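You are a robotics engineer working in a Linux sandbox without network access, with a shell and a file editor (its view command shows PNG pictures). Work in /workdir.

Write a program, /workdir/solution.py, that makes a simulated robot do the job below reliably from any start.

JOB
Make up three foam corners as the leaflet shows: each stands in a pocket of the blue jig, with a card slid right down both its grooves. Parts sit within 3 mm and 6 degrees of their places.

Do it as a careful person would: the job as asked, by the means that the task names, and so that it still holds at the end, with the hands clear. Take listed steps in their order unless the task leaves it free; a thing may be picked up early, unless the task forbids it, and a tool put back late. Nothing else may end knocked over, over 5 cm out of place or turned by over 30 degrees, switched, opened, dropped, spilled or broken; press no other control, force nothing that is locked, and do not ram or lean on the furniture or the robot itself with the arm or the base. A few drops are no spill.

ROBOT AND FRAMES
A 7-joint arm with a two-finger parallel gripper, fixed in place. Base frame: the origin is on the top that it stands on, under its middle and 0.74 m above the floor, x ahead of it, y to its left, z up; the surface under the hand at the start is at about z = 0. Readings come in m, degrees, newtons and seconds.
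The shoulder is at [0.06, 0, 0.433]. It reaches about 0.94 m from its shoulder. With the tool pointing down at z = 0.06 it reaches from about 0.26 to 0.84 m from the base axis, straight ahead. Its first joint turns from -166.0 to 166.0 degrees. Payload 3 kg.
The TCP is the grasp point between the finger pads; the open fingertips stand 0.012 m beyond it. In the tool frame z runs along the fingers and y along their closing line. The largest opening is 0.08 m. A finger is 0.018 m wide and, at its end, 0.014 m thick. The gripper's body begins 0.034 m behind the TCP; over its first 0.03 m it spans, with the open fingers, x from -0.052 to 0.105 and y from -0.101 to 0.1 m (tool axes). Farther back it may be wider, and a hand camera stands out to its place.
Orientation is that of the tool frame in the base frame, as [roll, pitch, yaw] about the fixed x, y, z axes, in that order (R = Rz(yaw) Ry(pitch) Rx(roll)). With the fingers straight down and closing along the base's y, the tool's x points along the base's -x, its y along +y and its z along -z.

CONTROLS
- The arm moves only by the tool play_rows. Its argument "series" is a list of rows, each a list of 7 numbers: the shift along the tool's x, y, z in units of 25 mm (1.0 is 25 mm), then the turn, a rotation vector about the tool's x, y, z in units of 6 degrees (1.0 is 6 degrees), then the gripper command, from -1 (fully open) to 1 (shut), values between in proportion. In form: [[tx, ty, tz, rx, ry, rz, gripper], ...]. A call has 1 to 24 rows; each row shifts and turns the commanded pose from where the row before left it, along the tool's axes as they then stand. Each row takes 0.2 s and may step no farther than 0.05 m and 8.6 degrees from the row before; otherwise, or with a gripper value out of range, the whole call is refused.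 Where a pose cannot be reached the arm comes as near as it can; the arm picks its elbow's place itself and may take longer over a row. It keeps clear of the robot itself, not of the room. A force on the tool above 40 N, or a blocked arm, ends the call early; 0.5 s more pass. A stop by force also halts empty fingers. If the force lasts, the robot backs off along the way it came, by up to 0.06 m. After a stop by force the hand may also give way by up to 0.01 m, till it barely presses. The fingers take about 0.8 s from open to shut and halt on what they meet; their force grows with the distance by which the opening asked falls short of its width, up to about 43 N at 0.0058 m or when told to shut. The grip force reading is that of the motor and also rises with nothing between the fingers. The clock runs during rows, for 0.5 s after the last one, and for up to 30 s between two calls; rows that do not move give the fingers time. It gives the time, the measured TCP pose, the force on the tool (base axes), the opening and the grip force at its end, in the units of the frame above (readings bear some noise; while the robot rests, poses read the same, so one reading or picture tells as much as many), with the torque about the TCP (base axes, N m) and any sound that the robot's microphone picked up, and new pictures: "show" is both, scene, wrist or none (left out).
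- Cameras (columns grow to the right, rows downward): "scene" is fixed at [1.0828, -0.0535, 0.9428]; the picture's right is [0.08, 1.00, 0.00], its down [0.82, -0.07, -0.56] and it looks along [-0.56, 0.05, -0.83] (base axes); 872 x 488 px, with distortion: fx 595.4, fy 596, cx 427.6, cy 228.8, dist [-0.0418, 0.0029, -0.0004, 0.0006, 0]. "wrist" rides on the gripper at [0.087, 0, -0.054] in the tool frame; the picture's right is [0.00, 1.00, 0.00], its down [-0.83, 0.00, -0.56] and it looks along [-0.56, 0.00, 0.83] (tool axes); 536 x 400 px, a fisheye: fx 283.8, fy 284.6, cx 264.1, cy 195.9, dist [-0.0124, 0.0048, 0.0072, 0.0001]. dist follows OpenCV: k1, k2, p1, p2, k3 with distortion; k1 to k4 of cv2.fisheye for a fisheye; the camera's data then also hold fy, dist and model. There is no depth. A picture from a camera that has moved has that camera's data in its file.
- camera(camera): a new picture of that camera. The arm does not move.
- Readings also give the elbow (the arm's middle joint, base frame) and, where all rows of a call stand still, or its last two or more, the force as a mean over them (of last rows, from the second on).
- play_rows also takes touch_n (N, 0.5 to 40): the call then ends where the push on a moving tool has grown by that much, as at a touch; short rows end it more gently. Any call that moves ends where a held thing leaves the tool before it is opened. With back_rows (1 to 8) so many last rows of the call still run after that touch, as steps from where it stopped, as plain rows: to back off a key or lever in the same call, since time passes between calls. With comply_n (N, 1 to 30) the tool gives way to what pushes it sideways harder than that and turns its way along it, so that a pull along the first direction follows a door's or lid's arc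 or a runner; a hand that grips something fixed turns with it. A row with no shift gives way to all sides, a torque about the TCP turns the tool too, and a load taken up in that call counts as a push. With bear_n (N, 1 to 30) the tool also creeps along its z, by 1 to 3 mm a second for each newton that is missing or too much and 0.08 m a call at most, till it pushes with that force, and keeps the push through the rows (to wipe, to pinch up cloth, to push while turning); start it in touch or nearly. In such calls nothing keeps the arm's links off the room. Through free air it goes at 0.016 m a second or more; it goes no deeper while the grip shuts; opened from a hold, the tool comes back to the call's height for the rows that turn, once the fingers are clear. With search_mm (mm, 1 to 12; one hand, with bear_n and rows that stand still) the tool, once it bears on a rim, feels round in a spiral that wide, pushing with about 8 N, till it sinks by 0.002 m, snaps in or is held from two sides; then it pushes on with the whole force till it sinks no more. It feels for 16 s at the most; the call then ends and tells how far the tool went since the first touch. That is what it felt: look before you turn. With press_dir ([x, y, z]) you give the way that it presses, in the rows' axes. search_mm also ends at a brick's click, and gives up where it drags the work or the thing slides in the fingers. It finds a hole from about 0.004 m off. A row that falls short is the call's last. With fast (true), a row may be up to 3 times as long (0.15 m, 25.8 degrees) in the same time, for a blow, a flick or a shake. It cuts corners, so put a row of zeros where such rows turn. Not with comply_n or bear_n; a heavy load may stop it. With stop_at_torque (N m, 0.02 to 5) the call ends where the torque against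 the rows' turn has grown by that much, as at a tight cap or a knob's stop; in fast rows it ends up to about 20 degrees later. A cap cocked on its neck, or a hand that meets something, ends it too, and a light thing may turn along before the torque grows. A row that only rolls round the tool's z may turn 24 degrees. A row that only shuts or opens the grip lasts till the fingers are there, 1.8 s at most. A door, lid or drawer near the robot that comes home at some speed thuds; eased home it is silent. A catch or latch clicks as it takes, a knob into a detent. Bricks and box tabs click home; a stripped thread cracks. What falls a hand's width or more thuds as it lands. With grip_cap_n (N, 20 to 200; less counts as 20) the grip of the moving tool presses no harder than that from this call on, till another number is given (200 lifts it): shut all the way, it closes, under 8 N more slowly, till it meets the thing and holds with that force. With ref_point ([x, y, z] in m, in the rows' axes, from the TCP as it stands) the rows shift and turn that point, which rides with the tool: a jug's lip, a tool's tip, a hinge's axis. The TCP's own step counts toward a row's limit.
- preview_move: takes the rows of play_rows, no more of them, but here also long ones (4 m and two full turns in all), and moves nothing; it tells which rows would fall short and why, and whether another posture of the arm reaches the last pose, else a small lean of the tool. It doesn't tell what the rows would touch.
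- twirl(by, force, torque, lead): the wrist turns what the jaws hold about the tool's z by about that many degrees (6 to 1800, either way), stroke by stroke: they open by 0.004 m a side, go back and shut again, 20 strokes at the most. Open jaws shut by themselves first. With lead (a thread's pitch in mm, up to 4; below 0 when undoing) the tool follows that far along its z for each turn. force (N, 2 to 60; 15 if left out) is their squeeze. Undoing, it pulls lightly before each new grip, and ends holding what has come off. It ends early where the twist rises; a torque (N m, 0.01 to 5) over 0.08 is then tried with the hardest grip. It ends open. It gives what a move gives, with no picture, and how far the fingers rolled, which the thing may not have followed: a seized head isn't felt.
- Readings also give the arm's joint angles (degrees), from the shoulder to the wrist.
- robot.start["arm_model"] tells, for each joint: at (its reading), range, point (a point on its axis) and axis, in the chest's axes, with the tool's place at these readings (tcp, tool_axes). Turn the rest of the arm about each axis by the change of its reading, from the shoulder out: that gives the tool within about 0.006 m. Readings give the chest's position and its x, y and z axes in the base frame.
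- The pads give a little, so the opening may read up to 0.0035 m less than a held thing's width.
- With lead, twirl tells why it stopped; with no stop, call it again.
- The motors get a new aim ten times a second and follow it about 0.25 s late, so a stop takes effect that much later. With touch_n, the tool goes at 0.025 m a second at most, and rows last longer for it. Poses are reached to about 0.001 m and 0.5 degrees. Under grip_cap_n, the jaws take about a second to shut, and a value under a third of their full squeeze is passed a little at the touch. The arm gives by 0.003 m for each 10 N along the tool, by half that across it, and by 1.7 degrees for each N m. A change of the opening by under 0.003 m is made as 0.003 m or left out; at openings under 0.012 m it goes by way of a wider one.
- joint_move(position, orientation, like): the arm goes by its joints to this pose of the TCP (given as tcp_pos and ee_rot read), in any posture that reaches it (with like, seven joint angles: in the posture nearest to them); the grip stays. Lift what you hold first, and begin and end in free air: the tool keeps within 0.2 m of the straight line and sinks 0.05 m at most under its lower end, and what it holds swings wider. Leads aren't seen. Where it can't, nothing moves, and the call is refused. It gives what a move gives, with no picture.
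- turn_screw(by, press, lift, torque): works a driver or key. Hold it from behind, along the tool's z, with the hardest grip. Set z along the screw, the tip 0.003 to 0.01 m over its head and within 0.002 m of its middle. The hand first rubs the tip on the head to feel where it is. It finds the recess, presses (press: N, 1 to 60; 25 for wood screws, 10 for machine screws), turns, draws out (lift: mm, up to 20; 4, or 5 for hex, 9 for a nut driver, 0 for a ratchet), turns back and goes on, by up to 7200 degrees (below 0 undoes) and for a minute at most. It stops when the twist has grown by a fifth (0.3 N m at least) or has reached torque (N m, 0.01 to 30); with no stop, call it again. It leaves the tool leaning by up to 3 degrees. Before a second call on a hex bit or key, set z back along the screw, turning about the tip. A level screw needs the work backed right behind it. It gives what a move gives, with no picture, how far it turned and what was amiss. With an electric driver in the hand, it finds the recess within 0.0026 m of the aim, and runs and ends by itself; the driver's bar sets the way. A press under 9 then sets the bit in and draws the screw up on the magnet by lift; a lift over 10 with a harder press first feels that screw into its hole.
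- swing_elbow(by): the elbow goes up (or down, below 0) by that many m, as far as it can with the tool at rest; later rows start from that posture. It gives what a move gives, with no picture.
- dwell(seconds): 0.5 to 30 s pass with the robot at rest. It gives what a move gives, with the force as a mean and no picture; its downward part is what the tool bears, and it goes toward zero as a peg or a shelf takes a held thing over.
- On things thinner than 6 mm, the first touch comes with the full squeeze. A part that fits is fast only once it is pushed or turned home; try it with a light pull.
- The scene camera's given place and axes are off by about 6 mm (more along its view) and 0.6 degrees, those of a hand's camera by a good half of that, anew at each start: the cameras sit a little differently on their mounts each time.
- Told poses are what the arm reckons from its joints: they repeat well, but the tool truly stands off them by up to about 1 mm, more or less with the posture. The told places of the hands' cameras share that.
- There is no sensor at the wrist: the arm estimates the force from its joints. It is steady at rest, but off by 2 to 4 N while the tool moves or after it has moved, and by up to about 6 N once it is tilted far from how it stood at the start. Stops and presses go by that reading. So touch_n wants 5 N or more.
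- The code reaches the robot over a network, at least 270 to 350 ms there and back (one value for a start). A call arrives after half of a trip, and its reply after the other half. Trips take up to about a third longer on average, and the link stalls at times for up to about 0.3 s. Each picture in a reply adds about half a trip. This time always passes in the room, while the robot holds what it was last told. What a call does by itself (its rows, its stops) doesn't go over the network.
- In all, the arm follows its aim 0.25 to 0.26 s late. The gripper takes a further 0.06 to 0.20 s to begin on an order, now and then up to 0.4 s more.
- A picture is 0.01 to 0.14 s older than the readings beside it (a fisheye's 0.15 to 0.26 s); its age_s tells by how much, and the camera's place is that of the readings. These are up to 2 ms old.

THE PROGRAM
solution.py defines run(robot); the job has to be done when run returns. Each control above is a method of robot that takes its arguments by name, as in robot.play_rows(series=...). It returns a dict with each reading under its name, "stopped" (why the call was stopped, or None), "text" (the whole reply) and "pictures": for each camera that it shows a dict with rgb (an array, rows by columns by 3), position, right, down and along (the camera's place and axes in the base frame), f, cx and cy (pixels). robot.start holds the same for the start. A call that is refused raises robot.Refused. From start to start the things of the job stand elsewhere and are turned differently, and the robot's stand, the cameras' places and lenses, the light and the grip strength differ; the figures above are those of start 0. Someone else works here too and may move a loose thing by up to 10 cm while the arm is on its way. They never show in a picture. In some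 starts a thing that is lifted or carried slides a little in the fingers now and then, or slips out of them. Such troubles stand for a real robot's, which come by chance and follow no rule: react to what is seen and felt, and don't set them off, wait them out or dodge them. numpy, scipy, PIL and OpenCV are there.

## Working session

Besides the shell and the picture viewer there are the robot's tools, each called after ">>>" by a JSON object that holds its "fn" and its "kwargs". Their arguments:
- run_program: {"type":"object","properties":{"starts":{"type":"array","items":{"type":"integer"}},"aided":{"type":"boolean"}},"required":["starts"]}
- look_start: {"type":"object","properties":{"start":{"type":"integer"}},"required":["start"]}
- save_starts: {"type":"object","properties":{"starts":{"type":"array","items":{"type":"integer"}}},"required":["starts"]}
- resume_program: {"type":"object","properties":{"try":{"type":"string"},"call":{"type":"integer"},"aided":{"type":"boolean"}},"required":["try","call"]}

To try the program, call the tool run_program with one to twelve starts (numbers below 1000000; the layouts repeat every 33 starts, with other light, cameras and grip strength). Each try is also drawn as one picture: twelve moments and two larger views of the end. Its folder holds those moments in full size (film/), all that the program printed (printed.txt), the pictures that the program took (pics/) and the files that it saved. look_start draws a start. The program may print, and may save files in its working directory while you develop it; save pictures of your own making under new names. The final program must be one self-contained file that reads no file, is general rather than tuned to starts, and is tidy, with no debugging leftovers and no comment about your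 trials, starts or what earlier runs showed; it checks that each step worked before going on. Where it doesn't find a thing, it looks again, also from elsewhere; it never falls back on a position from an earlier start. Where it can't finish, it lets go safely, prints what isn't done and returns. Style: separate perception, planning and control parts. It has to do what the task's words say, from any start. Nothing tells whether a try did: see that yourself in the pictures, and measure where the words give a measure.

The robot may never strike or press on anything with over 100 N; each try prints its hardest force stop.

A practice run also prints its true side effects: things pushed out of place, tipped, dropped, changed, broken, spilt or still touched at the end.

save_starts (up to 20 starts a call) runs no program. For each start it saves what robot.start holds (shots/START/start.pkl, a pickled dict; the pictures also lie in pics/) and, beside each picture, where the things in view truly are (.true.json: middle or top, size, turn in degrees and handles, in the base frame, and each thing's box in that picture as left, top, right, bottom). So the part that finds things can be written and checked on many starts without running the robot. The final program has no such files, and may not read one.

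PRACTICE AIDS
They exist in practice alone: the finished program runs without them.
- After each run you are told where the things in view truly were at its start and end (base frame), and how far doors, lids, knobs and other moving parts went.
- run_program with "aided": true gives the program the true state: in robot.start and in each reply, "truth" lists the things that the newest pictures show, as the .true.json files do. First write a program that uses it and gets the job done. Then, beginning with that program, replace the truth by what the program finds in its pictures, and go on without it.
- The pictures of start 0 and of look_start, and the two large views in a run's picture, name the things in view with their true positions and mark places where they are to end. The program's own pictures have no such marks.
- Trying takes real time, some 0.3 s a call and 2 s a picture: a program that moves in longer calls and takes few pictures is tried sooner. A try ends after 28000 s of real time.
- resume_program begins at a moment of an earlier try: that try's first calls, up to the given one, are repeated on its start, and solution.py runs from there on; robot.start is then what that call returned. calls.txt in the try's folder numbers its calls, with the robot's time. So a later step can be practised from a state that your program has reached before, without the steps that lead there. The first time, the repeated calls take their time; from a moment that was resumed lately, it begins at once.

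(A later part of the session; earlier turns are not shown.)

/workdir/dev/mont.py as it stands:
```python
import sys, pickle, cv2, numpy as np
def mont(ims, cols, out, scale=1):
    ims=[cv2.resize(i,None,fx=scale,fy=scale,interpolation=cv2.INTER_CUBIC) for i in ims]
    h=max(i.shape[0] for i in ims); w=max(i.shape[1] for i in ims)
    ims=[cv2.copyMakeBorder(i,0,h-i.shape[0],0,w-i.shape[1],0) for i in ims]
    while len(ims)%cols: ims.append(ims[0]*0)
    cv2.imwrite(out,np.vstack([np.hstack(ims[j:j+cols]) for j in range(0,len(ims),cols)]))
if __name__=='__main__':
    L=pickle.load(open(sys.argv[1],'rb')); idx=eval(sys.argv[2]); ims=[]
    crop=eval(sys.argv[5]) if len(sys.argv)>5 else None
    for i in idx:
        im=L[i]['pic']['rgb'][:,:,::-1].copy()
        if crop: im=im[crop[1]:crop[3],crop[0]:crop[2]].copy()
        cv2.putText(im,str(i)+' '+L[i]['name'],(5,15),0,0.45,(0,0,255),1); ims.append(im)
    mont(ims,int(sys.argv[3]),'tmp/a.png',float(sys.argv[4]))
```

```bash
cd /workdir; cat src/g_job.py
```

```text
# ======================================================================================
# The job
# ======================================================================================

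SETBACKS, STEPS, STRAY_MOVES = 6, 16, 8
PLACE_TOLERANCE, TURN_TOLERANCE, HEIGHT_TOLERANCE = 2.0 * MM, 3.5, 2.5 * MM
OVER_NEIGHBOURS, OVER_FENCES = 112 * MM, 24 * MM
CARD_HOVER, CARD_LIFT, CARD_RELEASE, ONE_CARD = 0.115, 0.178, 0.129, 2.5 * MM
LEAST_OPENING = {FOAM: 10 * MM, CARD: 0.35 * MM, STAND: 6 * MM}


class Job:
    """The steps of the job. Each checks its outcome and raises Trouble where that isn't right."""

    def __init__(self, robot):
        self.reach, self.world = Reach(robot.start), World()
        self.arm = Arm(robot, self.reach)
        self.eyes = Eyes(self.arm, robot.start)
        self.scout = Scout(self.arm, self.reach, self.eyes, self.world)
        self.held = self.in_hand = self.as_pinched = None
        self.stand_shift = np.zeros(3)

    def insist(self, step, *arguments):
        """Repeat a step till it has nothing left to do, from a safe height after a setback; gives whether it got so far."""
        setbacks = 0
        for _ in range(STEPS):
            try:
                if not step(*arguments):
                    return True
            except Trouble as trouble:
                print(f"Setback: {trouble}.")
                self.withdraw()
                setbacks += 1
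                if setbacks == SETBACKS:
                    break
        return False

    def withdraw(self):
        if not self.holds():
            if self.held is CARD:
                self.world.lost_at.append(self.arm.tool @ self.in_hand)
            self.held = None
        try:
            if self.arm.aim[2, 3] < TRAVEL_HEIGHT:
                self.arm.move(shifted(self.arm.aim, 0.04 * UP), stride=10 * MM)
            self.arm.travel(self.reach.kept_out(at_height(self.arm.aim, max(self.arm.aim[2, 3], CARRY_HEIGHT))))
        except Trouble:
            self.arm.straighten()

    # ---- Holding

    def holds(self):
        return self.held is not None and self.arm.opening > LEAST_OPENING[self.held]

    def take(self, solid, in_hand):
        self.arm.pinch(CARD_SQUEEZE if solid is CARD else FOAM_SQUEEZE)
        self.held, self.in_hand, self.as_pinched = solid, in_hand, in_hand

    def look_with_load(self):
        """A view from the hand, and the held thing as it shows there."""
        view = self.eyes.wrist()
        if not self.holds():
            raise Trouble("the fingers hold nothing")
        if self.held is FOAM:
            pose = fit_held_corner(view, view.tool @ self.in_hand)
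        else:
            pose = fit_held_card(view, view.tool @ self.as_pinched)
        if pose is not None:
            self.in_hand = inverse(view.tool) @ pose
        return view, [(self.held, view.tool @ self.in_hand)]

    def tool_for(self, pose, height=0.0):
        """The pose of the tool that puts the held thing at a height above a pose."""
        return shifted(pose, height * UP) @ inverse(self.in_hand)

    def either_way_round(self, place):
        """A place for the held card, turned the way round that suits the wrist."""
        return max((place @ level_pose(0, 0, 0, flip) for flip in (0, 180)),
                   key=lambda pose: self.reach.roll_spare(self.tool_for(pose)))

    def release(self):
        self.arm.open({FOAM: FOAM_OPENING, CARD: 10 * MM, STAND: RAIL_OPENING}[self.held])
        self.held = None
        self.arm.move(backed_off(self.arm.aim, 0.045), stride=20 * MM)

    def empty_hand(self):
        if self.held is FOAM:
            self.rest_corner()
        elif self.held is CARD:
            self.return_card()

    # ---- Corners

    def grip_corner(self, foam, grasp):
        """Pinch a corner's wall; gives where the corner stood."""
        self.arm.open(FOAM_OPENING)
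        self.arm.travel(backed_off(foam @ grasp.tool, 0.05))
        foam = self.scout.confirm(self.eyes.wrist(), FOAM, foam, doubts(4, 2, 2, 3))
        if foam is None:
            raise Trouble("the corner isn't where it was")
        self.arm.move(backed_off(foam @ grasp.tool, 0.035))
        if self.arm.feel(foam @ grasp.tool) > 3 * MM:
            raise Trouble("the fingers met something on the way to the corner")
        self.take(FOAM, grasp.held)
        return foam

    def pick_corner(self, seat):
        world = self.world
        for foam in self.scout.find_corners():
            grasp = plan_grasp(self.reach, foam, seat, world.things(foam))
            if grasp is not None:
                break
        else:
            raise Trouble("no loose corner can be gripped")
        world.vacated.append(self.grip_corner(foam, grasp))
        world.loose = [pose for pose in world.loose if pose is not foam]
        self.arm.move(shifted(self.arm.aim, 0.02 * UP), stride=10 * MM)
        self.arm.move(self.reach.within(at_height(self.arm.aim, CARRY_HEIGHT)), stride=25 * MM)
        self.look_with_load()

    def rest_corner(self):
        """Stand the held corner on a free place."""
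        world = self.world
        place = plan_resting_place(self.reach, self.arm.aim @ self.in_hand, self.in_hand,
                                   [world.jig, *world.vacated[:3]], world.things())
        if place is None:
            raise Trouble("there is no free place to stand the corner on")
        self.arm.travel(self.tool_for(place, 0.02), CARRY_HEIGHT)
        self.look_with_load()
        self.arm.feel(self.tool_for(place, -7 * MM), 2 * MM)
        world.loose.append(self.arm.tool @ self.in_hand)
        self.release()

    def seat_corner(self, pocket):
        """Bring a corner down into a pocket, looking at both on the way, and let it go there."""
        world = self.world
        if self.held is not FOAM:
            self.empty_hand()
            self.pick_corner(world.seat(pocket))
        if not can_seat(self.reach, self.tool_for(world.seat(pocket)), world.things()):
            return self.rest_corner()
        self.arm.travel(self.tool_for(world.seat(pocket), OVER_NEIGHBOURS), CARRY_HEIGHT)
        for height, doubt in ((OVER_NEIGHBOURS, 3), (OVER_FENCES, 1)):
            self.arm.move(self.tool_for(world.seat(pocket), height))
            view, load = self.look_with_load()
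            jig = self.scout.confirm(view, JIG, world.jig, doubts(doubt, 1, 0.2, 1), load, POSSIBLE)
            if jig is None:
                self.withdraw()
                self.scout.find_jig()
                raise Trouble("the jig wasn't where it had been")
            world.jig = jig
        self.arm.move(self.tool_for(world.seat(pocket), OVER_FENCES - 2 * MM))
        self.arm.feel(self.tool_for(world.seat(pocket), -0.5 * MM))
        foam = self.look_with_load()[1][0][1]
        if (foam - world.seat(pocket))[2, 3] > 4 * MM:
            raise Trouble("the corner doesn't go down into its pocket")
        world.seated[pocket] = foam
        self.release()

    def centre_corner(self, pocket):
        """Slide a corner to the middle of its pocket by one of its walls, whose card the pinch takes along."""
        world = self.world
        foam, seat = world.seated[pocket], world.seat(pocket)
        grasp = plan_grasp(self.reach, foam, seat, [thing for thing in world.things(foam) if thing[0] is not CARD])
        if grasp is None or grasp.skew:
            raise Trouble("the corner can't be gripped in its pocket")
        self.grip_corner(foam, grasp)
        inward = -GROOVES[grasp.wall][:3, 1] * MM * ((pocket, grasp.wall) in world.faced)
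        self.arm.feel(self.tool_for(seat @ make_pose(inward)))
        world.seated[pocket] = seat
        self.release()

    # ---- The stand

    def confirm_stand(self, view, load=()):
        stand = self.scout.confirm(view, STAND, self.world.stand, doubts(3, 0.5, 0.1, 2), load, 0.5)
        if stand is None:
            self.scout.find_stand([self.world.stand])
            raise Trouble("the card stand wasn't where it had been")
        self.world.stand = stand

    def slide_stand(self, offset):
        """Move the stand by what the fingers hold of it."""
        start = self.arm.tool
        try:
            self.arm.move(shifted(self.arm.aim, offset), stride=8 * MM)
        finally:
            moved = (self.arm.tool - start)[:3, 3] * [1, 1, 0]
            self.world.stand, self.stand_shift = shifted(self.world.stand, moved), self.stand_shift + moved

    def put_stand_back(self):
        """Slide the empty stand back to its place by a slot's rails; gives whether it was out of place."""
        world = self.world
        if np.linalg.norm(self.stand_shift) < 0.012 or world.stocked:
            return False
        self.confirm_stand(self.scout.look_at(world.stand, height=TRAVEL_HEIGHT))
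        for part in (1, 0.75, 0.5):
            tool = plan_rail_grasp(self.reach, world.stand, -part * self.stand_shift, world.apart_from_stand())
            if tool is not None:
                break
        else:
            raise Trouble("the hand has no room to slide the card stand back")
        self.arm.open(RAIL_OPENING)
        self.arm.travel(backed_off(tool, 0.03))
        if self.arm.feel(tool) > 3 * MM:
            raise Trouble("the fingers met something on the way to the card stand")
        self.take(STAND, np.eye(4))
        try:
            if not self.holds():
                raise Trouble("the fingers missed the card stand's rails")
            self.slide_stand(-part * self.stand_shift)
        finally:
            self.release()
        self.confirm_stand(self.scout.look_at(world.stand, height=TRAVEL_HEIGHT))
        return True

    # ---- Cards

    def pinch_card(self, in_hand):
        self.take(CARD, in_hand)
        if self.arm.opening > ONE_CARD:
            self.release()
            raise Trouble("the fingers closed on more than one card")

    def pick_card(self):
        """Take the next card from the stand, first drawing the stand out by it if the one after needs room."""
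        world = self.world
        if not world.stocked:
            raise Trouble("no card is left in the stand")
        slots = plan_card_order(self.reach, world.stand, world.stocked, world.jig)
        corners = [thing for thing in world.things() if thing[0] is FOAM]
        self.arm.open(CARD_OPENING)
        tool = plan_card_grasp(self.reach, world.stand @ SLOTS[slots[0]], corners)[0]
        self.arm.travel(self.reach.kept_out(at_height(tool, TRAVEL_HEIGHT)))
        self.confirm_stand(self.eyes.wrist())
        tool, in_hand = plan_card_grasp(self.reach, world.stand @ SLOTS[slots[0]], corners)
        self.arm.move(backed_off(tool, 0.035))
        if self.arm.feel(tool) > 3 * MM:
            raise Trouble("the fingers met something on the way to the card")
        self.pinch_card(in_hand)
        if not self.holds():
            world.stocked.remove(slots[0])
            raise Trouble("the fingers found no card in the slot")
        self.slide_stand(plan_stand_shift(self.reach, world.stand, slots[:2], world.edge, world.apart_from_stand()))
        world.stocked.remove(slots[0])
        self.arm.move(shifted(self.arm.aim, 0.025 * UP), stride=10 * MM)
        outward = away_from_robot(self.reach, world.stand) * np.clip(inside_edge(world.edge, self.arm.aim) - 0.1, 0, 0.025)
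        clear = shifted(self.arm.aim, outward)
        self.arm.move(clear, at_height(clear, CARD_LIFT if world.stocked else CARD_HOVER), stride=25 * MM)
        if not self.holds():
            raise Trouble("the card has slipped from the fingers")

    def scoop_card(self, way, in_hand):
        """Raise a stray card's free end with one pad, pinch it by its faces and lift it."""
        self.arm.open(SCOOP_OPENING)
        self.arm.travel(way[0])
        if self.arm.feel(way[1]) > 3 * MM:
            raise Trouble("the fingers met something on the way to the stray card")
        self.arm.move(*way[2:], stride=6 * MM)
        self.pinch_card(in_hand)
        if not self.holds():
            self.release()
            raise Trouble("the fingers missed the stray card")

    def retrieve_card(self):
        """Take up a card that has gone astray, first moving it to where the hand can; gives whether that worked."""
        world, arm = self.world, self.arm
        for _ in range(STRAY_MOVES):
            world.strays = []
            card = self.scout.find_card(world.lost_at[-1])
            if card is None:
                return False
            things = world.things()
            world.strays, world.lost_at[-1] = [card], card
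            for way, in_hand in scoops(self.reach, card, world.edge, things):
                if arm.reaches(way[1]):
                    self.scoop_card(way, in_hand)
                    world.strays = []
                    world.lost_at.pop()
                    arm.move(backed_off(arm.aim, 0.025), stride=10 * MM)
                    arm.move(self.reach.within(self.reach.kept_out(at_height(arm.aim, CARD_LIFT))), stride=25 * MM)
                    return True
            if drag := plan_drag(self.reach, card, world.edge, things):
                start, goal, opening = drag
                arm.open(opening)
                arm.travel(shifted(start, 8 * MM * UP))
                arm.feel(shifted(start, -0.025 * UP), 3 * MM)
                arm.drag(goal)
                world.lost_at[-1] = shifted(card, (goal - start)[:3, 3])
            elif shove := plan_shove(self.reach, card, world.edge, things):
                arm.open(0.0)
                arm.travel(at_height(shove[0], CARD_HOVER))
                if arm.feel(shove[0], 5 * MM) < 3 * MM:
                    arm.feel(shove[1], 5 * MM)
            else:
                return False
            arm.move(shifted(arm.aim, 0.02 * UP), stride=10 * MM)
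        return False

    def return_card(self):
        """Stand the held card in an empty slot, feeling for it to either side."""
        world = self.world
        slot = plan_card_order(self.reach, world.stand, set(range(len(SLOTS))) - world.stocked, world.jig)[0]
        self.arm.travel(self.tool_for(self.either_way_round(world.stand @ SLOTS[slot]), 0.1), CARRY_HEIGHT)
        self.confirm_stand(*self.look_with_load())
        for aside in (0, 0.7, -0.7, 1.4, -1.4, 2.1, -2.1):
            place = self.either_way_round(world.stand @ SLOTS[slot] @ make_pose((0, aside * MM, 0)))
            self.arm.move(self.tool_for(place, 0.023))
            if self.arm.feel(self.tool_for(place, 2 * MM), 2 * MM) < 5 * MM:
                world.stocked.add(slot)
                return self.release()
        raise Trouble("the card doesn't go into its slot")

    def face_wall(self, pocket, groove):
        """Slide a card down a groove, lined up by eye; where it catches, try a little to either side."""
        world = self.world
        if self.held is not CARD:
            self.empty_hand()
            if not (world.cards_astray() and world.lost_at and self.retrieve_card()):
                self.pick_card()
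        way = inverse(world.seated[pocket]) @ self.either_way_round(world.seated[pocket] @ GROOVES[groove])

        def tool_for(height, off_wall=0.0, along=0.0):
            offset = make_pose(GROOVES[groove][:3, :3] @ [along, -off_wall, 0])
            return self.tool_for(world.seated[pocket] @ offset @ way, height)

        def line_up(height):
            self.arm.move(tool_for(height, 2 * MM))
            view, load = self.look_with_load()
            foam = self.scout.confirm(view, FOAM, world.seated[pocket], doubts(3, 1, 0.4, 2), load)
            if foam is None:
                self.withdraw()
                self.scout.find_jig()
                raise Trouble("the corner wasn't where it had been")
            world.seated[pocket] = foam

        self.arm.travel(tool_for(0.108, 2 * MM), CARRY_HEIGHT)
        line_up(0.108)
        for along in (0, 2 * MM, -2 * MM):
            line_up(0.089)
            self.arm.move(tool_for(0.086, 2 * MM, along))
            if self.arm.feel(tool_for(0.077, 2 * MM, along), 2 * MM) < 3 * MM:
                self.arm.move(tool_for(0.077, 0, along))
                if (self.arm.feel(tool_for(0.065, 0, along), 1.5 * MM) < 3 * MM
                        and self.arm.feel(at_height(tool_for(0.0, 0, along), CARD_RELEASE), 5 * MM) < 3 * MM):
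                    world.faced.add((pocket, groove))
                    return self.release()
            self.arm.move(tool_for(0.086, 0, along), stride=10 * MM)
        raise Trouble("the card doesn't go into its groove")

    def press_card(self, pocket, groove, proud):
        """Push a card that stands proud right down with the shut fingertips."""
        card = self.world.seated[pocket] @ GROOVES[groove]
        tool = plan_card_grasp(self.reach, card, [])[0]
        top = card[2, 3] + CARD_HEIGHT + FINGERTIP
        self.arm.open(0.0)
        self.arm.travel(at_height(tool, top + proud + 0.01))
        self.arm.feel(at_height(tool, top), 2 * MM, 15)
        self.arm.move(backed_off(self.arm.aim, 0.03))

    # ---- The whole

    def advance(self, pocket):
        """Do the next thing that a pocket needs; gives whether it needed anything."""
        world = self.world
        if pocket not in world.seated:
            self.seat_corner(pocket)
            return True
        if self.held is None:
            offset, prouds = self.scout.inspect(pocket)
            if np.linalg.norm(offset[:2]) > PLACE_TOLERANCE or abs(offset[5]) > TURN_TOLERANCE:
                self.centre_corner(pocket)
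                return True
            for groove, proud in prouds.items():
                if proud > HEIGHT_TOLERANCE:
                    self.press_card(pocket, groove, proud)
                    return True
        for groove in range(len(GROOVES)):
            if (pocket, groove) not in world.faced:
                self.face_wall(pocket, groove)
                return True
        if self.held is not None:
            self.empty_hand()
            return True
        return False

    def work(self):
        """Make up the corners one after another, then go over them again; gives what isn't done."""
        if not self.insist(self.scout.survey):
            return ["the jig and the card stand weren't both found, so no corner is made up"]
        for _ in range(2):
            undone = [f"the corner in pocket {pocket + 1} isn't made up"
                      for pocket in range(len(POCKETS)) if not self.insist(self.advance, pocket)]
        if not self.insist(self.empty_hand):
            undone.append("the hand still holds a part")
        elif not self.insist(self.put_stand_back):
            undone.append("the card stand isn't back in its place")
        return undone


def run(robot):
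    job = Job(robot)
    undone = job.work()
    job.withdraw()
    print("Not done: " + "; ".join(undone) + "." if undone else "Done: three corners are made up.")
```

```bash
cd /workdir; cat dev/debug.py dev/exp5.py dev/tr.sh dev/show.py; cat dev/lib.py
```

```text
# ---- development tracing
import pickle as _pk, time as _tm, traceback as _tb, sys as _sys
np.set_printoptions(precision=1, suppress=True, linewidth=200)
import builtins as _bi
_TRACE = []; _SAID = []
def print(*a):
    line = ' '.join(str(x) for x in a); _TRACE.append(line)
    if line.startswith(('Setback', 'Not done', 'CRASH', 'Done')) and line not in _SAID[-2:] + [_SAID.append(line)]: _bi.print(_T['n'], line[:1500 if line.startswith('CRASH') else 110])
_LOG = []; _T = {'truth': None, 'n': 0, 'time': 0}
_NAMES = {id(JIG): 'corner jig', id(FOAM): 'grooved foam corner', id(STAND): 'card stand', id(CARD): 'kraft facing card'}
def _pp(p): return '(%.1f %.1f %.1f y%.1f t%.1f)' % (*(p[:3, 3] * 1e3), yaw_of(p), angle_between(p[:3, 2], UP))
def _vs(solid, pose):
    ts = [t for t in (_T['truth'] or []) if t['name'] == _NAMES.get(id(solid))]
    if not ts: return ''
    c = transform(pose, solid.middle); t = min(ts, key=lambda t: np.linalg.norm(c - t['centre']))
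    return ' err %s %.1f' % ((c - t['centre']) * 1e3, (yaw_of(pose) - t['yaw'] + 90) % 180 - 90)
class _Robot:
    def __init__(s, r): s.r = r; s.start = r.start; s.Refused = r.Refused
    def __getattr__(s, name):
        def call(**kw):
            rep = getattr(s.r, name)(**kw); _T['n'] += 1; _T['time'] = rep.get('time', _T['time'])
            if rep.get('truth'): _T['truth'] = rep['truth']
            f = _sys._getframe(1); who = []
            while f and len(who) < 4:
                if not f.f_code.co_name.startswith(('_', '<')): who.append(f.f_code.co_name)
                f = f.f_back
            if 'tcp_pos' in rep:
                extra = [l for l in rep['text'].split('\n') if not l.startswith(('time','tcp_pos','ee_rot','ft_f','torque','gripper_w','grasp_f','joint','elbow','chest','stopped','mean force'))]
                print('%d %.0fs %s n%d p%s r%s w%.1f F%s q%s %s %s' % (_T['n'], rep['time'], '<'.join(who[:3]), len(kw.get('series', [])), np.array(rep['tcp_pos']) * 1e3, rep['ee_rot'], rep['gripper_width'] * 1e3,
                      rep['ft_force'], np.round(rep['joint angles']).astype(int), 'STOP ' + rep['stopped'][:150] if rep['stopped'] else '', ' | '.join(e[:120] for e in extra if e and 'pics/' not in e and 'picture' not in e)))
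            else: print(_T['n'], name, rep['text'][:300])
            return rep
        return call
def _wrap_view(name):
    old = getattr(Eyes, name)
    def new(s):
        v = old(s); v.index = len(_LOG)
        _LOG.append(dict(cam=name, name=_sys._getframe(1).f_code.co_name, pic=s.arm.reply['pictures'][name], cast=v.cast, told=v.told, error=(inverse(v.told) @ v.pose) if v.calibrated else None, tool=v.tool, opening=s.arm.opening, truth=_T['truth'], call=_T['n'], fits=[]))
        print('   VIEW', v.index, name); return v
    setattr(Eyes, name, new)
_wrap_view('wrist'); _wrap_view('scene')
_locate, _find, _fhc, _cal, _pg = locate, find_things, fit_held_card, Eyes.calibrate, plan_grasp
_depth = [0]
def _keep(view, solid, pose, merit, guess=None, others=()):
    if hasattr(view, 'index'): _LOG[view.index]['fits'].append(dict(name=_NAMES.get(id(solid)), pose=pose, merit=merit, guess=guess, others=[(_NAMES.get(id(s)), p) for s, p in others]))
def locate(view, solid, guess, doubt, others=(), *a, **k):
    pose, merit = _locate(view, solid, guess, doubt, others, *a, **k)
    if not _depth[0]:
        st = step_between(guess, pose); _keep(view, solid, pose, merit, guess, others)
        print('   locate', _NAMES.get(id(solid)), _pp(pose), 'merit %.2f' % merit, 'moved', st[:3] * 1e3, st[3:], _vs(solid, pose))
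    return pose, merit
def find_things(view, kind, *a, **k):
    _depth[0] += 1; t = _tm.time(); out = _find(view, kind, *a, **k); _depth[0] -= 1
    for p, m in out[:4 if kind is FOAMS else 2]:
        if m > 0.3: print('   find', _NAMES.get(id(kind.solid)), _pp(p), 'merit %.2f' % m, _vs(kind.solid, p), '%.1fs' % (_tm.time() - t)); _keep(view, kind.solid, p, m)
    return out
def fit_held_card(view, card, *a, **k):
    out = _fhc(view, card, *a, **k)
    if out is None: print('   held card None', _vs(CARD, card)); _keep(view, CARD, card, 0, card)
    else: st = step_between(card, out); print('   held card moved', st[:3] * 1e3, st[3:], _vs(CARD, out)); _keep(view, CARD, out, 1, card)
    return out
def _calibrate(s, *a):
    jig = _cal(s, *a); st = step_between(np.eye(4), s.mount_error)
    print('   calibrated', st[:3] * 1e3, np.round(st[3:], 2).tolist(), _pp(jig), _vs(JIG, jig)); return jig
Eyes.calibrate = _calibrate
def plan_grasp(reach, foam, *a, **k):
    out = _pg(reach, foam, *a, **k); print('   grasp', out and (out.choice, 'spare %.1f' % (reach.spare(foam @ out.tool) * 1e3))); return out
_insp = Scout.inspect
def _inspect(s, pocket):
    o, p = _insp(s, pocket); print('   OFFSET', pocket, o[:3] * 1e3, o[3:], {g: round(float(v) * 1e3) for g, v in p.items()}); return o, p
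Scout.inspect = _inspect
_ins = Job.insist
def _insist(s, step, *a):
    def logged(*a):
        try: return step(*a)
        except Trouble as t:
            if 'left the tool' in str(t) or 'hold nothing' in str(t) or 'slipped' in str(t):
                at = s.arm.tool; print('Setback DROP', 'foam' if s.held is FOAM else 'card', (at[:3, 3] * 1e3).round())
            raise
    return _ins(s, logged, *a)
Job.insist = _insist
_fs = find_stray
def find_stray(views, area, things):
    t = _tm.time(); card, merit = _fs(views, area, things)
    odd = [(x['centre'], x['yaw'], x['tilt']) for x in _T['truth'] or [] if 'facing' in x['name'] and x['tilt'] > 5]
    if card is None: print('Done stray None', len(views), odd)
    else:
        for v in views[-3:]: _keep(v, CARD, card, merit)
        print('Done stray v%d %.2f%s' % (len(views), merit, _vs(CARD, card)[:24]), odd)
    return card, merit
def _timed(name):
    old = globals()[name]
    def new(*a):
        t = _tm.time(); out = old(*a); print('   ' + name, out and (_pp(out[0]), _pp(out[1]), out[2:]), '%.1fs' % (_tm.time() - t)); return out
    globals()[name] = new
_timed('plan_drag'); _timed('plan_shove')
_run = run
def run(robot):
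    try: _run(_Robot(robot))
    except Exception: print('CRASH', _tb.format_exc())
    _pk.dump(_LOG, open('log.pkl', 'wb')); open('trace.txt', 'w').write('\n'.join(_TRACE) + '\n')

def _run(robot):
    global SCOOP_ANGLES
    job=Job(robot); arm,world,scout,reach=job.arm,job.world,job.scout,job.reach
    scout.survey(); job.pick_card()
    E=world.edge
    for x,y,yaw,angle in ((0.1,-0.11,0,45),(0.1,-0.11,0,50),(0.1,-0.11,0,55),(0.1,-0.11,0,40),(0.14,-0.1,80,45)):
        SCOOP_ANGLES=(angle,)
        if job.holds():
            spot=E@level_pose(x,y,0.0,yaw)
            place=job.either_way_round(spot)
            arm.travel(job.tool_for(place,0.005))
            arm.open(0.04)
            arm.move(shifted(arm.aim,spot[:3,1]*0.035)); job.held=None; world.lost_at.append(place)
        job.withdraw()
        try: print('Done retrieve',angle,job.retrieve_card(),arm.opening)
        except Trouble as t: print('Done',angle,t); continue
        if job.holds():
            arm.travel(job.tool_for(place,0.1)); job.look_with_load()
            print('Done in hand',step_between(job.as_pinched,job.in_hand)[:3]*1e3,_vs(CARD,arm.tool@job.in_hand))
    if job.holds(): job.return_card()
#!/bin/bash
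# tr.sh run_start from_call to_call
f=/workdir/runs/$(printf %03d ${1%_*})_start${1#*_}/trace.txt
awk -v a=$2 -v b=$3 '/^[0-9]+ /{n=$1} n>=a && n<=b' $f | grep -v -E "picture<|preview_move" | sed -E 's/grooved foam corner/foam/; s/<insist//; s/<run//; s/  +/ /g' | cut -c1-${4:-190}
# show.py run[_start] "[views]" cols scale "(crop)" [nofit]
exec(open('/workdir/dev/lib.py').read())
a=sys.argv[1].split('_')
L=load(int(a[0]),*a[1:]); idx=eval(sys.argv[2]); sc=float(sys.argv[4]); crop=eval(sys.argv[5]) if len(sys.argv)>5 else None
ims=[draw(lview(L[i]),[] if len(sys.argv)>6 else lfits(L[i]),sc,crop,f"{i} {L[i]['name']}") for i in idx]
mont(ims,int(sys.argv[3]),'/workdir/tmp/a.png')
import glob, os, json, pickle, sys
src=''.join(open(f).read() for f in sorted(glob.glob('/workdir/src/*.py')))
open('/workdir/tmp/built.py','w').write(src)
exec(compile(src,'/workdir/tmp/built.py','exec'))
sys.path.insert(0,'/workdir/dev')
from mont import mont
IDS=sorted(int(x) for x in os.listdir('/workdir/shots') if os.path.exists(f'/workdir/shots/{x}/start.pkl'))
def shot(i): return pickle.load(open(f'/workdir/shots/{i}/start.pkl','rb'))
def truth(i,cam='scene'): return json.load(open(f'/workdir/shots/{i}/pics/000_{cam}.true.json'))['things']
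SOL={'corner jig':JIG,'grooved foam corner':FOAM,'card stand':STAND,'kraft facing card':CARD}
def tpose(t): return level_pose(t['centre'][0],t['centre'][1],t['centre'][2]-t['size'][2]/2,t['yaw'])
def draw(view,items,scale=2,crop=None,label='',others=()):
    im=cv2.resize(np.clip(view.image,0,255).astype(np.uint8)[:,:,::-1],None,fx=scale,fy=scale,interpolation=cv2.INTER_CUBIC)
    for k,(s,p) in enumerate(items):
        for u in visible_edges(view,s,p,[o for j,o in enumerate(items) if j!=k]+list(others))[1]:
            cv2.circle(im,tuple(np.round((u+.5)*scale-.5).astype(int)),1 if scale>1.9 else 0,(0,0,255),-1)
    if crop: im=im[int(crop[1]*scale):int(crop[3]*scale),int(crop[0]*scale):int(crop[2]*scale)].copy()
    cv2.putText(im,str(label),(4,14),0,.5,(0,255,255),1)
    return im
np.set_printoptions(precision=2,suppress=True,linewidth=170)
def load(run, start=""):
    return pickle.load(open(glob.glob(f'/workdir/runs/{run:03d}_start{start if start != "" else "*"}/log.pkl')[0],'rb'))
def lview(e):
    v=View(e['pic'],e['cast'],e['told'],e['error'],e['tool'],e['opening']); return v
def lfits(e): return [(SOL[f['name']],f['pose']) for f in e['fits']]
```

```bash
cd /workdir; dev/tr.sh 28_2 165 260 230; cat runs/028_start2/printed.txt | head -40
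```

```text
165 394s drag<retrieve_card n7 p[225.1 478.2 13.6] r[-179.9, -0.2, -89.9] w8.3 F[0.5, -3.4, 9.0] q[ 66 47 3 126 -16 8 -7] stops so far: 4, the hardest at 40 N
166 395s move<retrieve_card n2 p[224.2 478.1 31. ] r[-179.9, -0.2, -89.8] w8.3 F[0.7, 0.4, -1.1] q[ 65 44 4 127 -16 10 -7] stops so far: 4, the hardest at 40 N
167 398s move<travel<look_at n9 p[203.9 421.3 207.7] r[180.0, -4.2, -109.1] w8.3 F[0.2, 0.6, -0.1] q[ 58 10 13 145 -4 30 3] stops so far: 4, the hardest at 40 N
 VIEW 35 wrist
169 403s move<travel<look_at n14 p[279. 449.4 208.7] r[-180.0, -4.2, -28.5] w8.3 F[-0.8, 0.7, 0.0] q[ 44 16 19 137 -19 30 -72] stops so far: 4, the hardest at 40 N
 VIEW 36 wrist
171 410s move<travel<look_at n24 p[168.5 488.5 209.6] r[179.7, -3.9, 177.9] w8.3 F[0.9, 0.1, 1.0] q[ 72 15 5 137 5 29 74] stops so far: 4, the hardest at 40 N
172 411s move<travel<look_at n1 p[164.3 490.4 209.5] r[180.0, -4.2, 171.0] w8.3 F[0.9, 1.1, 1.1] q[ 73 15 4 137 6 28 81] stops so far: 4, the hardest at 40 N
 VIEW 37 wrist
Done stray v3 0.87 err [ 0.3 -0.2 -0.5] -1 [([0.224, 0.477, 0.001], -180.0, 90)]
175 415s open<scoop_card<retrieve_card n2 p[163.9 490. 209.6] r[180.0, -4.2, 170.9] w26.3 F[0.7, 1.1, 1.1] q[ 73 15 4 137 6 28 81] stops so far: 4, the hardest at 40 N
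176 421s move<travel<scoop_card n24 p[216.5 533.1 192.8] r[139.8, -16.5, -20.5] w26.3 F[-0.4, -0.3, -0.6] q[ 61 48 20 85 -20 94 -66] stops so far: 4, the hardest at 40 N
177 423s move<travel<scoop_card n9 p[225.7 541.2 33.1] r[129.7, 1.0, 0.0] w26.3 F[0.2, -0.1, -1.4] q[ 65 77 20 57 -27 100 -93] stops so far: 4, the hardest at 40 N
178 426s feel<scoop_card<retrieve_card n8 p[225.3 518. 13.4] r[129.8, 1.1, 0.0] w26.3 F[-0.7, 0.7, -2.3] q[ 63 75 20 65 -28 94 -91] stops so far: 4, the hardest at 40 N
179 430s move<scoop_card<retrieve_card n17 p[225.9 493.4 48.4] r[129.8, 1.1, 0.0] w26.3 F[0.2, -0.3, -2.5] q[ 59 66 21 79 -28 91 -90] stops so far: 4, the hardest at 40 N
180 432s pinch<take<pinch_card n2 p[225.8 493.4 48.3] r[129.7, 1.0, 0.0] w0.5 F[0.2, -0.3, -1.6] q[ 59 66 21 79 -28 91 -90] stops so far: 4, the hardest at 40 N
181 433s move<retrieve_card n3 p[225.5 511.9 63.6] r[129.8, 1.1, 0.0] w0.5 F[-0.8, -1.5, -2.3] q[ 60 67 21 74 -27 95 -90] stops so far: 4, the hardest at 40 N
182 435s move<retrieve_card n5 p[226.4 512.1 178.1] r[129.8, 1.1, 0.0] w0.5 F[-0.5, 0.4, -2.3] q[ 58 53 24 81 -25 101 -91] stops so far: 4, the hardest at 40 N
Done retrieve 40 True 0.0005
183 438s move<travel n11 p[224.9 391.2 173.9] r[179.9, 0.4, 0.6] w0.5 F[0.5, -0.1, 1.0] q[ 31 15 32 150 -24 19 -97] stops so far: 4, the hardest at 40 N
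184 439s travel n0 p[225.1 391.1 174.1] r[179.8, 0.4, 0.5] w0.5 F[0.6, -0.1, 1.0] q[ 31 15 32 150 -24 19 -97] out of reach, approached as far as the arm can: row 1 | stops so far: 4, the hardest at 40 N
 VIEW 38 wrist
 held card moved [ 7.2 -1.1 -1.4] [0. 0. 0.] err [ 7. 0. 16.7] -0.5
Done in hand [ 7.2 -1.1 -1.4] err [ 7.1 -0. 16.7] -0.5
186 445s move<travel n20 p[268.7 408.5 87.2] r[-179.9, 0.1, -99.9] w0.8 F[-1.1, -4.7, 19.8] q[ 54 31 6 140 -19 9 -3] stops so far: 4, the hardest at 40 N
187 447s open n2 p[268.7 408.3 87.1] r[-179.9, 0.2, -99.9] w39.8 F[-0.3, 0.4, 0.4] q[ 54 31 6 140 -19 9 -3] stops so far: 4, the hardest at 40 N
188 448s move n1 p[233.7 413.6 80.5] r[-179.9, 0.2, -100.0] w39.8 F[1.4, 1.1, 0.0] q[ 59 32 4 142 -19 7 2] stops so far: 4, the hardest at 40 N
189 450s move<withdraw n4 p[233. 413.8 120.6] r[-179.9, 0.2, -99.9] w39.8 F[-0.4, 0.2, -0.2] q[ 56 24 8 144 -17 12 0] stops so far: 4, the hardest at 40 N
190 452s move<travel<withdraw n4 p[232.9 414.3 223.2] r[180.0, 0.2, -100.0] w39.8 F[1.2, 0.9, -0.5] q[ 48 7 19 148 -5 26 -9] stops so far: 4, the hardest at 40 N
191 453s move<travel<look_at n3 p[236.1 345.3 208.6] r[180.0, -4.3, -117.2] w39.8 F[-0.1, 1.2, 0.6] q[ 46 2 17 156 -1 26 1] stops so far: 4, the hardest at 40 N
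 VIEW 39 wrist
 locate card stand (124.8 286.8 -0.0 y0.1 t0.0) merit 0.91 moved [-0. -0.2 -0. ] [-0. 0. -0.] err [-0.2 -0.2 -0. ] 0.1
193 458s move<travel<look_at n14 p[313.7 362.7 209.2] r[179.9, -4.3, -36.7] w39.8 F[-1.2, 0.9, 1.1] q[ 37 8 17 148 -16 25 -74] stops so far: 4, the hardest at 40 N
 VIEW 40 wrist
195 465s move<travel<look_at n24 p[210.5 418.1 210.3] r[179.5, -3.8, 169.9] w39.8 F[1.6, -0.2, 0.2] q[ 56 8 13 148 5 24 75] stops so far: 4, the hardest at 40 N
196 466s move<travel<look_at n1 p[205.2 419.8 210.1] r[-179.9, -4.3, 162.8] w39.8 F[0.8, -0.8, -0.1] q[ 57 8 13 148 6 25 82] stops so far: 4, the hardest at 40 N
 VIEW 41 wrist
Done stray v3 0.92 err [-0.4 -0. 0.1] -3 [([0.223, 0.415, 0.001], 80.0, 90)]
 plan_drag ('(222.6 415.0 17.4 y0.0 t180.0)', '(222.5 482.0 15.0 y90.0 t180.0)', (0.046,)) 0.8s
198 470s open<retrieve_card n2 p[204.9 420. 210.1] r[-179.9, -4.3, 163.0] w45.8 F[0.8, -0.7, -0.1] q[ 57 8 13 148 6 25 81] stops so far: 4, the hardest at 40 N
199 476s move<travel<retrieve_card n24 p[216.1 416.9 198. ] r[179.7, 1.5, -26.5] w45.8 F[-0.1, 1.0, -0.1] q[ 37 12 30 148 -11 23 -77] stops so far: 4, the hardest at 40 N
200 481s move<travel<retrieve_card n21 p[223.1 416. 25.3] r[179.7, -0.1, 80.3] w45.8 F[-0.1, 0.3, 0.7] q[ 47 44 11 132 -61 9 -145] stops so far: 4, the hardest at 40 N
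201 483s feel<retrieve_card n11 p[222.9 415.4 13.8] r[179.8, -0.1, 80.2] w45.8 F[0.2, 0.7, 1.5] q[ 48 46 10 131 -62 8 -144] STOP stopped in row 6: the force on the tool changed by as much as was asked; the commanded pose now lies 
202 484s feel<retrieve_card n1 p[222.7 415.5 16.8] r[179.8, -0.1, 80.2] w45.8 F[0.2, 0.9, -0.2] q[ 48 45 10 131 -62 8 -144] stops so far: 4, the hardest at 40 N
203 486s feel<retrieve_card n9 p[223.1 415.7 14. ] r[180.0, -0.1, 80.2] w45.8 F[-0.1, 1.4, 0.2] q[ 48 46 10 131 -62 8 -144] STOP stopped in row 3: the force on the tool changed by as much as was asked; the commanded pose now lies 
204 491s drag<retrieve_card n24 p[222.2 472. 13.5] r[-180.0, -0.1, 20.9] w46.0 F[1.0, -3.5, 8.2] q[ 56 48 9 125 -39 10 -100] stops so far: 4, the hardest at 40 N
205 493s drag<retrieve_card n4 p[223.2 481.4 13.5] r[-180.0, -0.2, 10.6] w46.0 F[1.2, -4.4, 8.0] q[ 58 48 8 124 -35 11 -93] stops so far: 4, the hardest at 40 N
206 494s move<retrieve_card n3 p[222.9 480.9 30.7] r[-180.0, -0.2, 10.6] w45.8 F[0.8, 0.5, -1.0] q[ 56 45 10 125 -35 12 -93] stops so far: 4, the hardest at 40 N
207 500s move<travel<look_at n23 p[202.2 422.8 208.6] r[179.5, -3.9, -108.9] w45.8 F[0.5, 2.3, 0.6] q[ 53 10 17 145 -5 30 4] stops so far: 4, the hardest at 40 N
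 VIEW 42 wrist
209 505s move<travel<look_at n14 p[277.1 450.6 208.7] r[179.7, -3.9, -28.9] w45.8 F[-0.2, 0.3, 0.2] q[ 44 16 20 136 -19 30 -72] stops so far: 4, the hardest at 40 N
 VIEW 43 wrist
211 512s move<travel<look_at n24 p[167.2 490.5 209.3] r[179.7, -3.7, 178.0] w45.8 F[2.2, 0.6, -0.2] q[ 73 15 4 137 5 29 74] stops so far: 4, the hardest at 40 N
212 512s move<travel<look_at n1 p[161.6 492.4 209.5] r[-180.0, -4.1, 171.6] w45.8 F[1.6, -0.2, 0.7] q[ 74 15 4 137 6 29 80] stops so far: 4, the hardest at 40 N
 VIEW 44 wrist
Done stray v3 0.91 err [-0.1 0.4 -0.4] -1 [([0.221, 0.479, 0.001], 14.0, 90)]
215 516s open<scoop_card<retrieve_card n2 p[161.3 492.4 209.4] r[-180.0, -4.1, 171.5] w25.7 F[1.5, -0.1, 0.7] q[ 74 15 4 137 6 29 80] stops so far: 4, the hardest at 40 N
216 522s move<travel<scoop_card n24 p[198.7 530.7 193.6] r[146.5, -18.5, -14.4] w25.7 F[-1.1, 0.2, -1.5] q[ 62 42 22 95 -26 84 -66] stops so far: 4, the hardest at 40 N
217 525s move<travel<scoop_card n10 p[206.6 539.8 31.9] r[134.0, 1.8, 14.0] w25.7 F[-1.5, 0.1, -1.0] q[ 65 70 21 72 -35 89 -97] stops so far: 4, the hardest at 40 N
218 526s travel<scoop_card<retrieve_card n0 p[206.8 538.6 31.8] r[134.0, 1.8, 14.0] w25.7 F[-1.0, 0.2, -1.8] q[ 70 68 14 73 -29 87 -100] out of reach, approached as far as the arm can: row 1 | stops so far: 4, the hardest at 40 N
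219 529s feel<scoop_card<retrieve_card n8 p[211.2 517.9 11.4] r[134.1, 1.7, 14.0] w25.7 F[-1.3, 0.6, -1.4] q[ 68 68 14 78 -30 83 -99] stops so far: 4, the hardest at 40 N
220 534s move<scoop_card<retrieve_card n20 p[218.9 492. 52. ] r[134.1, 1.8, 14.0] w25.7 F[-1.5, 1.1, -2.3] q[ 65 59 15 89 -30 81 -98] stops so far: 4, the hardest at 40 N
221 535s pinch<take<pinch_card n2 p[218.9 491.9 52.4] r[133.7, 1.6, 14.3] w0.5 F[-0.7, 0.3, -1.5] q[ 66 59 15 89 -30 81 -98] stops so far: 4, the hardest at 40 N
222 537s move<retrieve_card n3 p[214.4 509.6 70.2] r[133.8, 1.6, 14.3] w0.5 F[-0.5, -0.7, -2.7] q[ 66 59 16 86 -29 84 -99] stops so far: 4, the hardest at 40 N
223 538s move<retrieve_card n5 p[215.1 509.2 177.7] r[133.9, 1.6, 14.3] w0.5 F[-1.3, 0.9, -3.4] q[ 64 46 18 92 -27 91 -101] stops so far: 4, the hardest at 40 N
Done retrieve 45 True 0.0005
224 544s move<travel n22 p[264.5 401.4 173.9] r[-179.8, -0.2, -99.8] w0.5 F[-0.1, 0.2, 1.2] q[ 56 15 6 146 -6 19 -13] stops so far: 4, the hardest at 40 N
 VIEW 45 wrist
 held card moved [ 8. -0.7 -1.5] [0. 0. 0.] err [-1.7 -7.8 16.4] 0.2
Done in hand [ 8. -0.7 -1.5] err [-1.6 -7.8 16.4] 0.2
226 550s move<travel<return_card n20 p[157.9 342.8 181.4] r[180.0, 0.1, -0.1] w0.5 F[0.6, 0.5, 2.1] q[ 58 4 15 164 -4 13 -103] stops so far: 4, the hardest at 40 N
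 VIEW 46 wrist
 held card None err [-0.2 -0.3 18.1] -0.1
 locate card stand (124.8 287.3 -0.2 y0.1 t0.0) merit 0.85 moved [ 0. 0.5 -0.2] [-0. -0. -0.] err [-0.2 0.3 -0.2] 0.1
228 552s move<return_card n2 p[159.2 343.2 104.4] r[180.0, 0.1, -0.1] w0.5 F[0.3, 0.4, 1.4] q[ 70 22 0 159 -15 -1 -95] stops so far: 4, the hardest at 40 N
229 554s feel<return_card n11 p[159.1 343.3 99. ] r[180.0, 0.1, -0.1] w0.5 F[0.2, 0.1, 1.4] q[ 71 23 -1 159 -15 -2 -94] STOP stopped in row 6: the force on the tool changed by as much as was asked; the commanded pose now lies on t
230 556s feel<return_card n1 p[159. 343.4 102.1] r[180.0, 0.1, -0.1] w0.5 F[0.0, 0.4, -0.3] q[ 71 22 0 159 -15 -1 -94] stops so far: 4, the hardest at 40 N
231 557s feel<return_card n10 p[159.5 343.3 99.1] r[180.0, 0.1, 0.4] w0.5 F[0.2, 0.2, 1.1] q[ 71 23 -1 158 -16 -2 -95] STOP stopped in row 3: the force on the tool changed by as much as was asked; the commanded pose now lies on th
232 558s move<return_card n1 p[158.3 343.8 103.9] r[180.0, 0.1, -0.1] w0.5 F[0.2, 0.7, -0.3] q[ 71 22 0 159 -15 -1 -94] stops so far: 4, the hardest at 40 N
233 560s feel<return_card n11 p[158.6 343.7 98.6] r[180.0, 0.1, -0.1] w0.5 F[0.4, 0.6, 1.4] q[ 71 23 -1 158 -16 -2 -94] STOP stopped in row 5: the force on the tool changed by as much as was asked; the commanded pose now lies on t
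234 561s feel<return_card n1 p[158. 343.7 101.6] r[-179.9, 0.1, -0.1] w0.5 F[0.1, 0.4, 1.2] q[ 71 22 -1 159 -16 -1 -94] stops so far: 4, the hardest at 40 N
235 563s feel<return_card n10 p[157.7 343.8 98.6] r[180.0, 0.1, -0.1] w0.5 F[0.0, 0.5, 2.3] q[ 71 23 -1 158 -16 -2 -94] STOP stopped in row 5: the force on the tool changed by as much as was asked; the commanded pose now lies on t
236 564s move<return_card n1 p[158.9 341.5 104.2] r[-179.7, -0.3, 0.4] w0.5 F[-0.1, 0.6, 0.5] q[ 72 22 -2 159 -16 -2 -94] stops so far: 4, the hardest at 40 N
237 566s feel<return_card n11 p[159.2 342.7 98.4] r[-179.7, -0.3, 0.4] w0.5 F[0.4, 0.2, 1.0] q[ 72 23 -2 159 -16 -2 -94] STOP stopped in row 6: the force on the tool changed by as much as was asked; the commanded pose now lies on 
238 567s feel<return_card n1 p[158.9 342.5 101.2] r[-179.7, -0.3, 0.4] w0.5 F[1.0, 0.1, 0.0] q[ 72 22 -2 159 -16 -2 -94] stops so far: 4, the hardest at 40 N
239 569s feel<return_card n10 p[159.3 342.2 97.9] r[-179.8, -0.1, 0.1] w0.5 F[0.7, 1.2, 0.6] q[ 72 23 -2 159 -16 -2 -94] STOP stopped in row 5: the force on the tool changed by as much as was asked; the commanded pose now lies on 
240 570s move<return_card n1 p[158. 343.9 104.5] r[179.5, -0.1, 0.1] w0.5 F[0.7, 0.6, -0.2] q[ 71 22 0 159 -16 0 -94] stops so far: 4, the hardest at 40 N
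241 572s feel<return_card n11 p[158.3 344.4 97.7] r[179.7, -0.1, 0.1] w0.5 F[1.1, 0.5, 1.1] q[ 72 23 -1 158 -17 -1 -93] STOP stopped in row 6: the force on the tool changed by as much as was asked; the commanded pose now lies on t
242 573s feel<return_card n1 p[158.3 344.8 100.8] r[179.7, -0.1, 0.1] w0.5 F[0.8, 0.3, 0.2] q[ 71 22 -1 158 -17 -1 -93] stops so far: 4, the hardest at 40 N
243 575s feel<return_card n9 p[158.2 344.2 97.6] r[179.7, -0.1, 0.1] w0.5 F[1.0, 0.5, 2.0] q[ 71 23 -1 158 -17 -1 -93] STOP stopped in row 5: the force on the tool changed by as much as was asked; the commanded pose now lies on th
244 576s move<return_card n1 p[158.8 341.2 103.8] r[-179.9, 0.2, 0.1] w0.5 F[0.3, 2.0, -0.6] q[ 70 22 0 159 -17 -1 -94] stops so far: 4, the hardest at 40 N
245 578s feel<return_card n11 p[158.7 342.2 97.7] r[-179.9, 0.2, 0.1] w0.5 F[-0.2, 1.4, 1.2] q[ 70 23 -1 158 -17 -2 -93] STOP stopped in row 6: the force on the tool changed by as much as was asked; the commanded pose now lies on 
246 580s feel<return_card n1 p[158.8 342.2 100.7] r[-179.9, 0.2, 0.1] w0.5 F[-0.3, 1.8, 0.2] q[ 70 22 0 159 -17 -1 -93] stops so far: 4, the hardest at 40 N
247 581s feel<return_card n9 p[158.5 342.1 97.5] r[-179.9, 0.2, 0.1] w0.5 F[-0.1, 1.3, 1.0] q[ 70 23 -1 158 -17 -2 -93] STOP stopped in row 4: the force on the tool changed by as much as was asked; the commanded pose now lies on t
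248 582s move<return_card n1 p[159.2 344.3 104.3] r[-179.7, -0.2, 0.1] w0.5 F[0.2, 0.1, -0.5] q[ 71 22 -1 159 -17 -1 -93] stops so far: 4, the hardest at 40 N
249 584s feel<return_card n11 p[158.9 344.6 97.2] r[-179.7, -0.2, 0.1] w0.5 F[0.0, 1.6, 1.6] q[ 72 23 -2 158 -18 -2 -92] STOP stopped in row 6: the force on the tool changed by as much as was asked; the commanded pose now lies on 
250 585s feel<return_card n1 p[159.2 344.4 100.6] r[-179.7, -0.2, 0.1] w0.5 F[0.0, 1.6, 1.0] q[ 71 23 -2 158 -18 -2 -92] stops so far: 4, the hardest at 40 N
251 587s feel<return_card n9 p[158.9 344.5 97.2] r[-179.9, -0.1, 0.1] w0.5 F[-0.2, 0.8, 2.3] q[ 72 23 -2 158 -18 -2 -92] STOP stopped in row 5: the force on the tool changed by as much as was asked; the commanded pose now lies on 
252 588s move<return_card n1 p[159. 341.1 104.1] r[-179.9, -0.2, 0.1] w0.5 F[0.6, 1.1, 0.4] q[ 71 22 -1 159 -18 -1 -92] stops so far: 4, the hardest at 40 N
253 590s feel<return_card n11 p[159.2 341.6 97.4] r[-179.9, -0.1, 0.1] w0.5 F[0.3, 0.9, 2.5] q[ 71 23 -2 159 -18 -2 -92] STOP stopped in row 7: the force on the tool changed by as much as was asked; the commanded pose now lies on 
254 591s feel<return_card n1 p[157.9 341. 99.8] r[179.8, 0.2, 0.1] w0.5 F[0.5, 0.9, 1.1] q[ 70 23 0 159 -18 -1 -92] stops so far: 4, the hardest at 40 N
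255 593s feel<return_card n9 p[158.9 341.2 97.1] r[179.8, 0.2, 0.1] w0.5 F[0.1, 0.9, 1.6] q[ 70 23 -1 158 -18 -2 -92] STOP stopped in row 4: the force on the tool changed by as much as was asked; the commanded pose now lies on the
CRASH Traceback (most recent call last):
 File "solution.py", line 2021, in run
 try: _run(_Robot(robot))
 ~~~~^^^^^^^^^^^^^^^
 File "solution.py", line 2044, in _run
 if job.holds(): job.return_card()
 ~~~~~~~~~~~~~~~^^
 File "solution.py", line 1827, in return_card
 raise Trouble("the card doesn't go into its slot")
_path>.Trouble: the card doesn't go into its slot

38 Done stray v3 0.90 err [0.3 0.4 0. ] 0.7 [([0.224, 0.436, 0.001], 180.0, 90)]
51 Done stray v3 0.87 err [-0.1  0.2 -0.3] -0 [([0.224, 0.463, 0.001], 180.0, 90)]
64 Done stray v3 0.89 err [ 0.3  0.7 -0.5] -0 [([0.224, 0.476, 0.001], 179.0, 90)]
73 Done 45 the fingers missed the stray card
81 Done stray v3 0.89 err [ 0.6 -0.2 -0.4] 1. [([0.224, 0.465, 0.001], 180.0, 90)]
95 Done stray v3 0.88 err [ 0.4  0.4 -0.5] 1. [([0.224, 0.464, 0.001], 180.0, 90)]
107 Done stray v3 0.86 err [ 0.2  0.2 -0.2] -1 [([0.224, 0.464, 0.001], 180.0, 90)]
120 Done stray v3 0.89 err [ 0.3 -0.  -0.6] 1. [([0.224, 0.477, 0.001], 180.0, 90)]
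130 Done 50 the fingers missed the stray card
139 Done stray v3 0.87 err [ 0.5 -0.1 -0.2] 1. [([0.224, 0.468, 0.001], -180.0, 90)]
149 Done 55 the fingers missed the stray card
159 Done stray v3 0.90 err [ 0.2  0.  -0.2] -1 [([0.225, 0.461, 0.001], -179.0, 90)]
173 Done stray v3 0.87 err [ 0.3 -0.2 -0.5] -1 [([0.224, 0.477, 0.001], -180.0, 90)]
182 Done retrieve 40 True 0.0005
185 Done in hand [ 7.2 -1.1 -1.4]  err [ 7.1 -0.  16.7] -0.5
197 Done stray v3 0.92 err [-0.4 -0.   0.1] -3 [([0.223, 0.415, 0.001], 80.0, 90)]
213 Done stray v3 0.91 err [-0.1  0.4 -0.4] -1 [([0.221, 0.479, 0.001], 14.0, 90)]
223 Done retrieve 45 True 0.0005
225 Done in hand [ 8.  -0.7 -1.5]  err [-1.6 -7.8 16.4] 0.2
255 CRASH Traceback (most recent call last):
  File "solution.py", line 2021, in run
    try: _run(_Robot(robot))
         ~~~~^^^^^^^^^^^^^^^
  File "solution.py", line 2044, in _run
    if job.holds(): job.return_card()
                    ~~~~~~~~~~~~~~~^^
  File "solution.py", line 1827, in return_card
    raise Trouble("the card doesn't go into its slot")
<run_path>.Trouble: the card doesn't go into its slot
```

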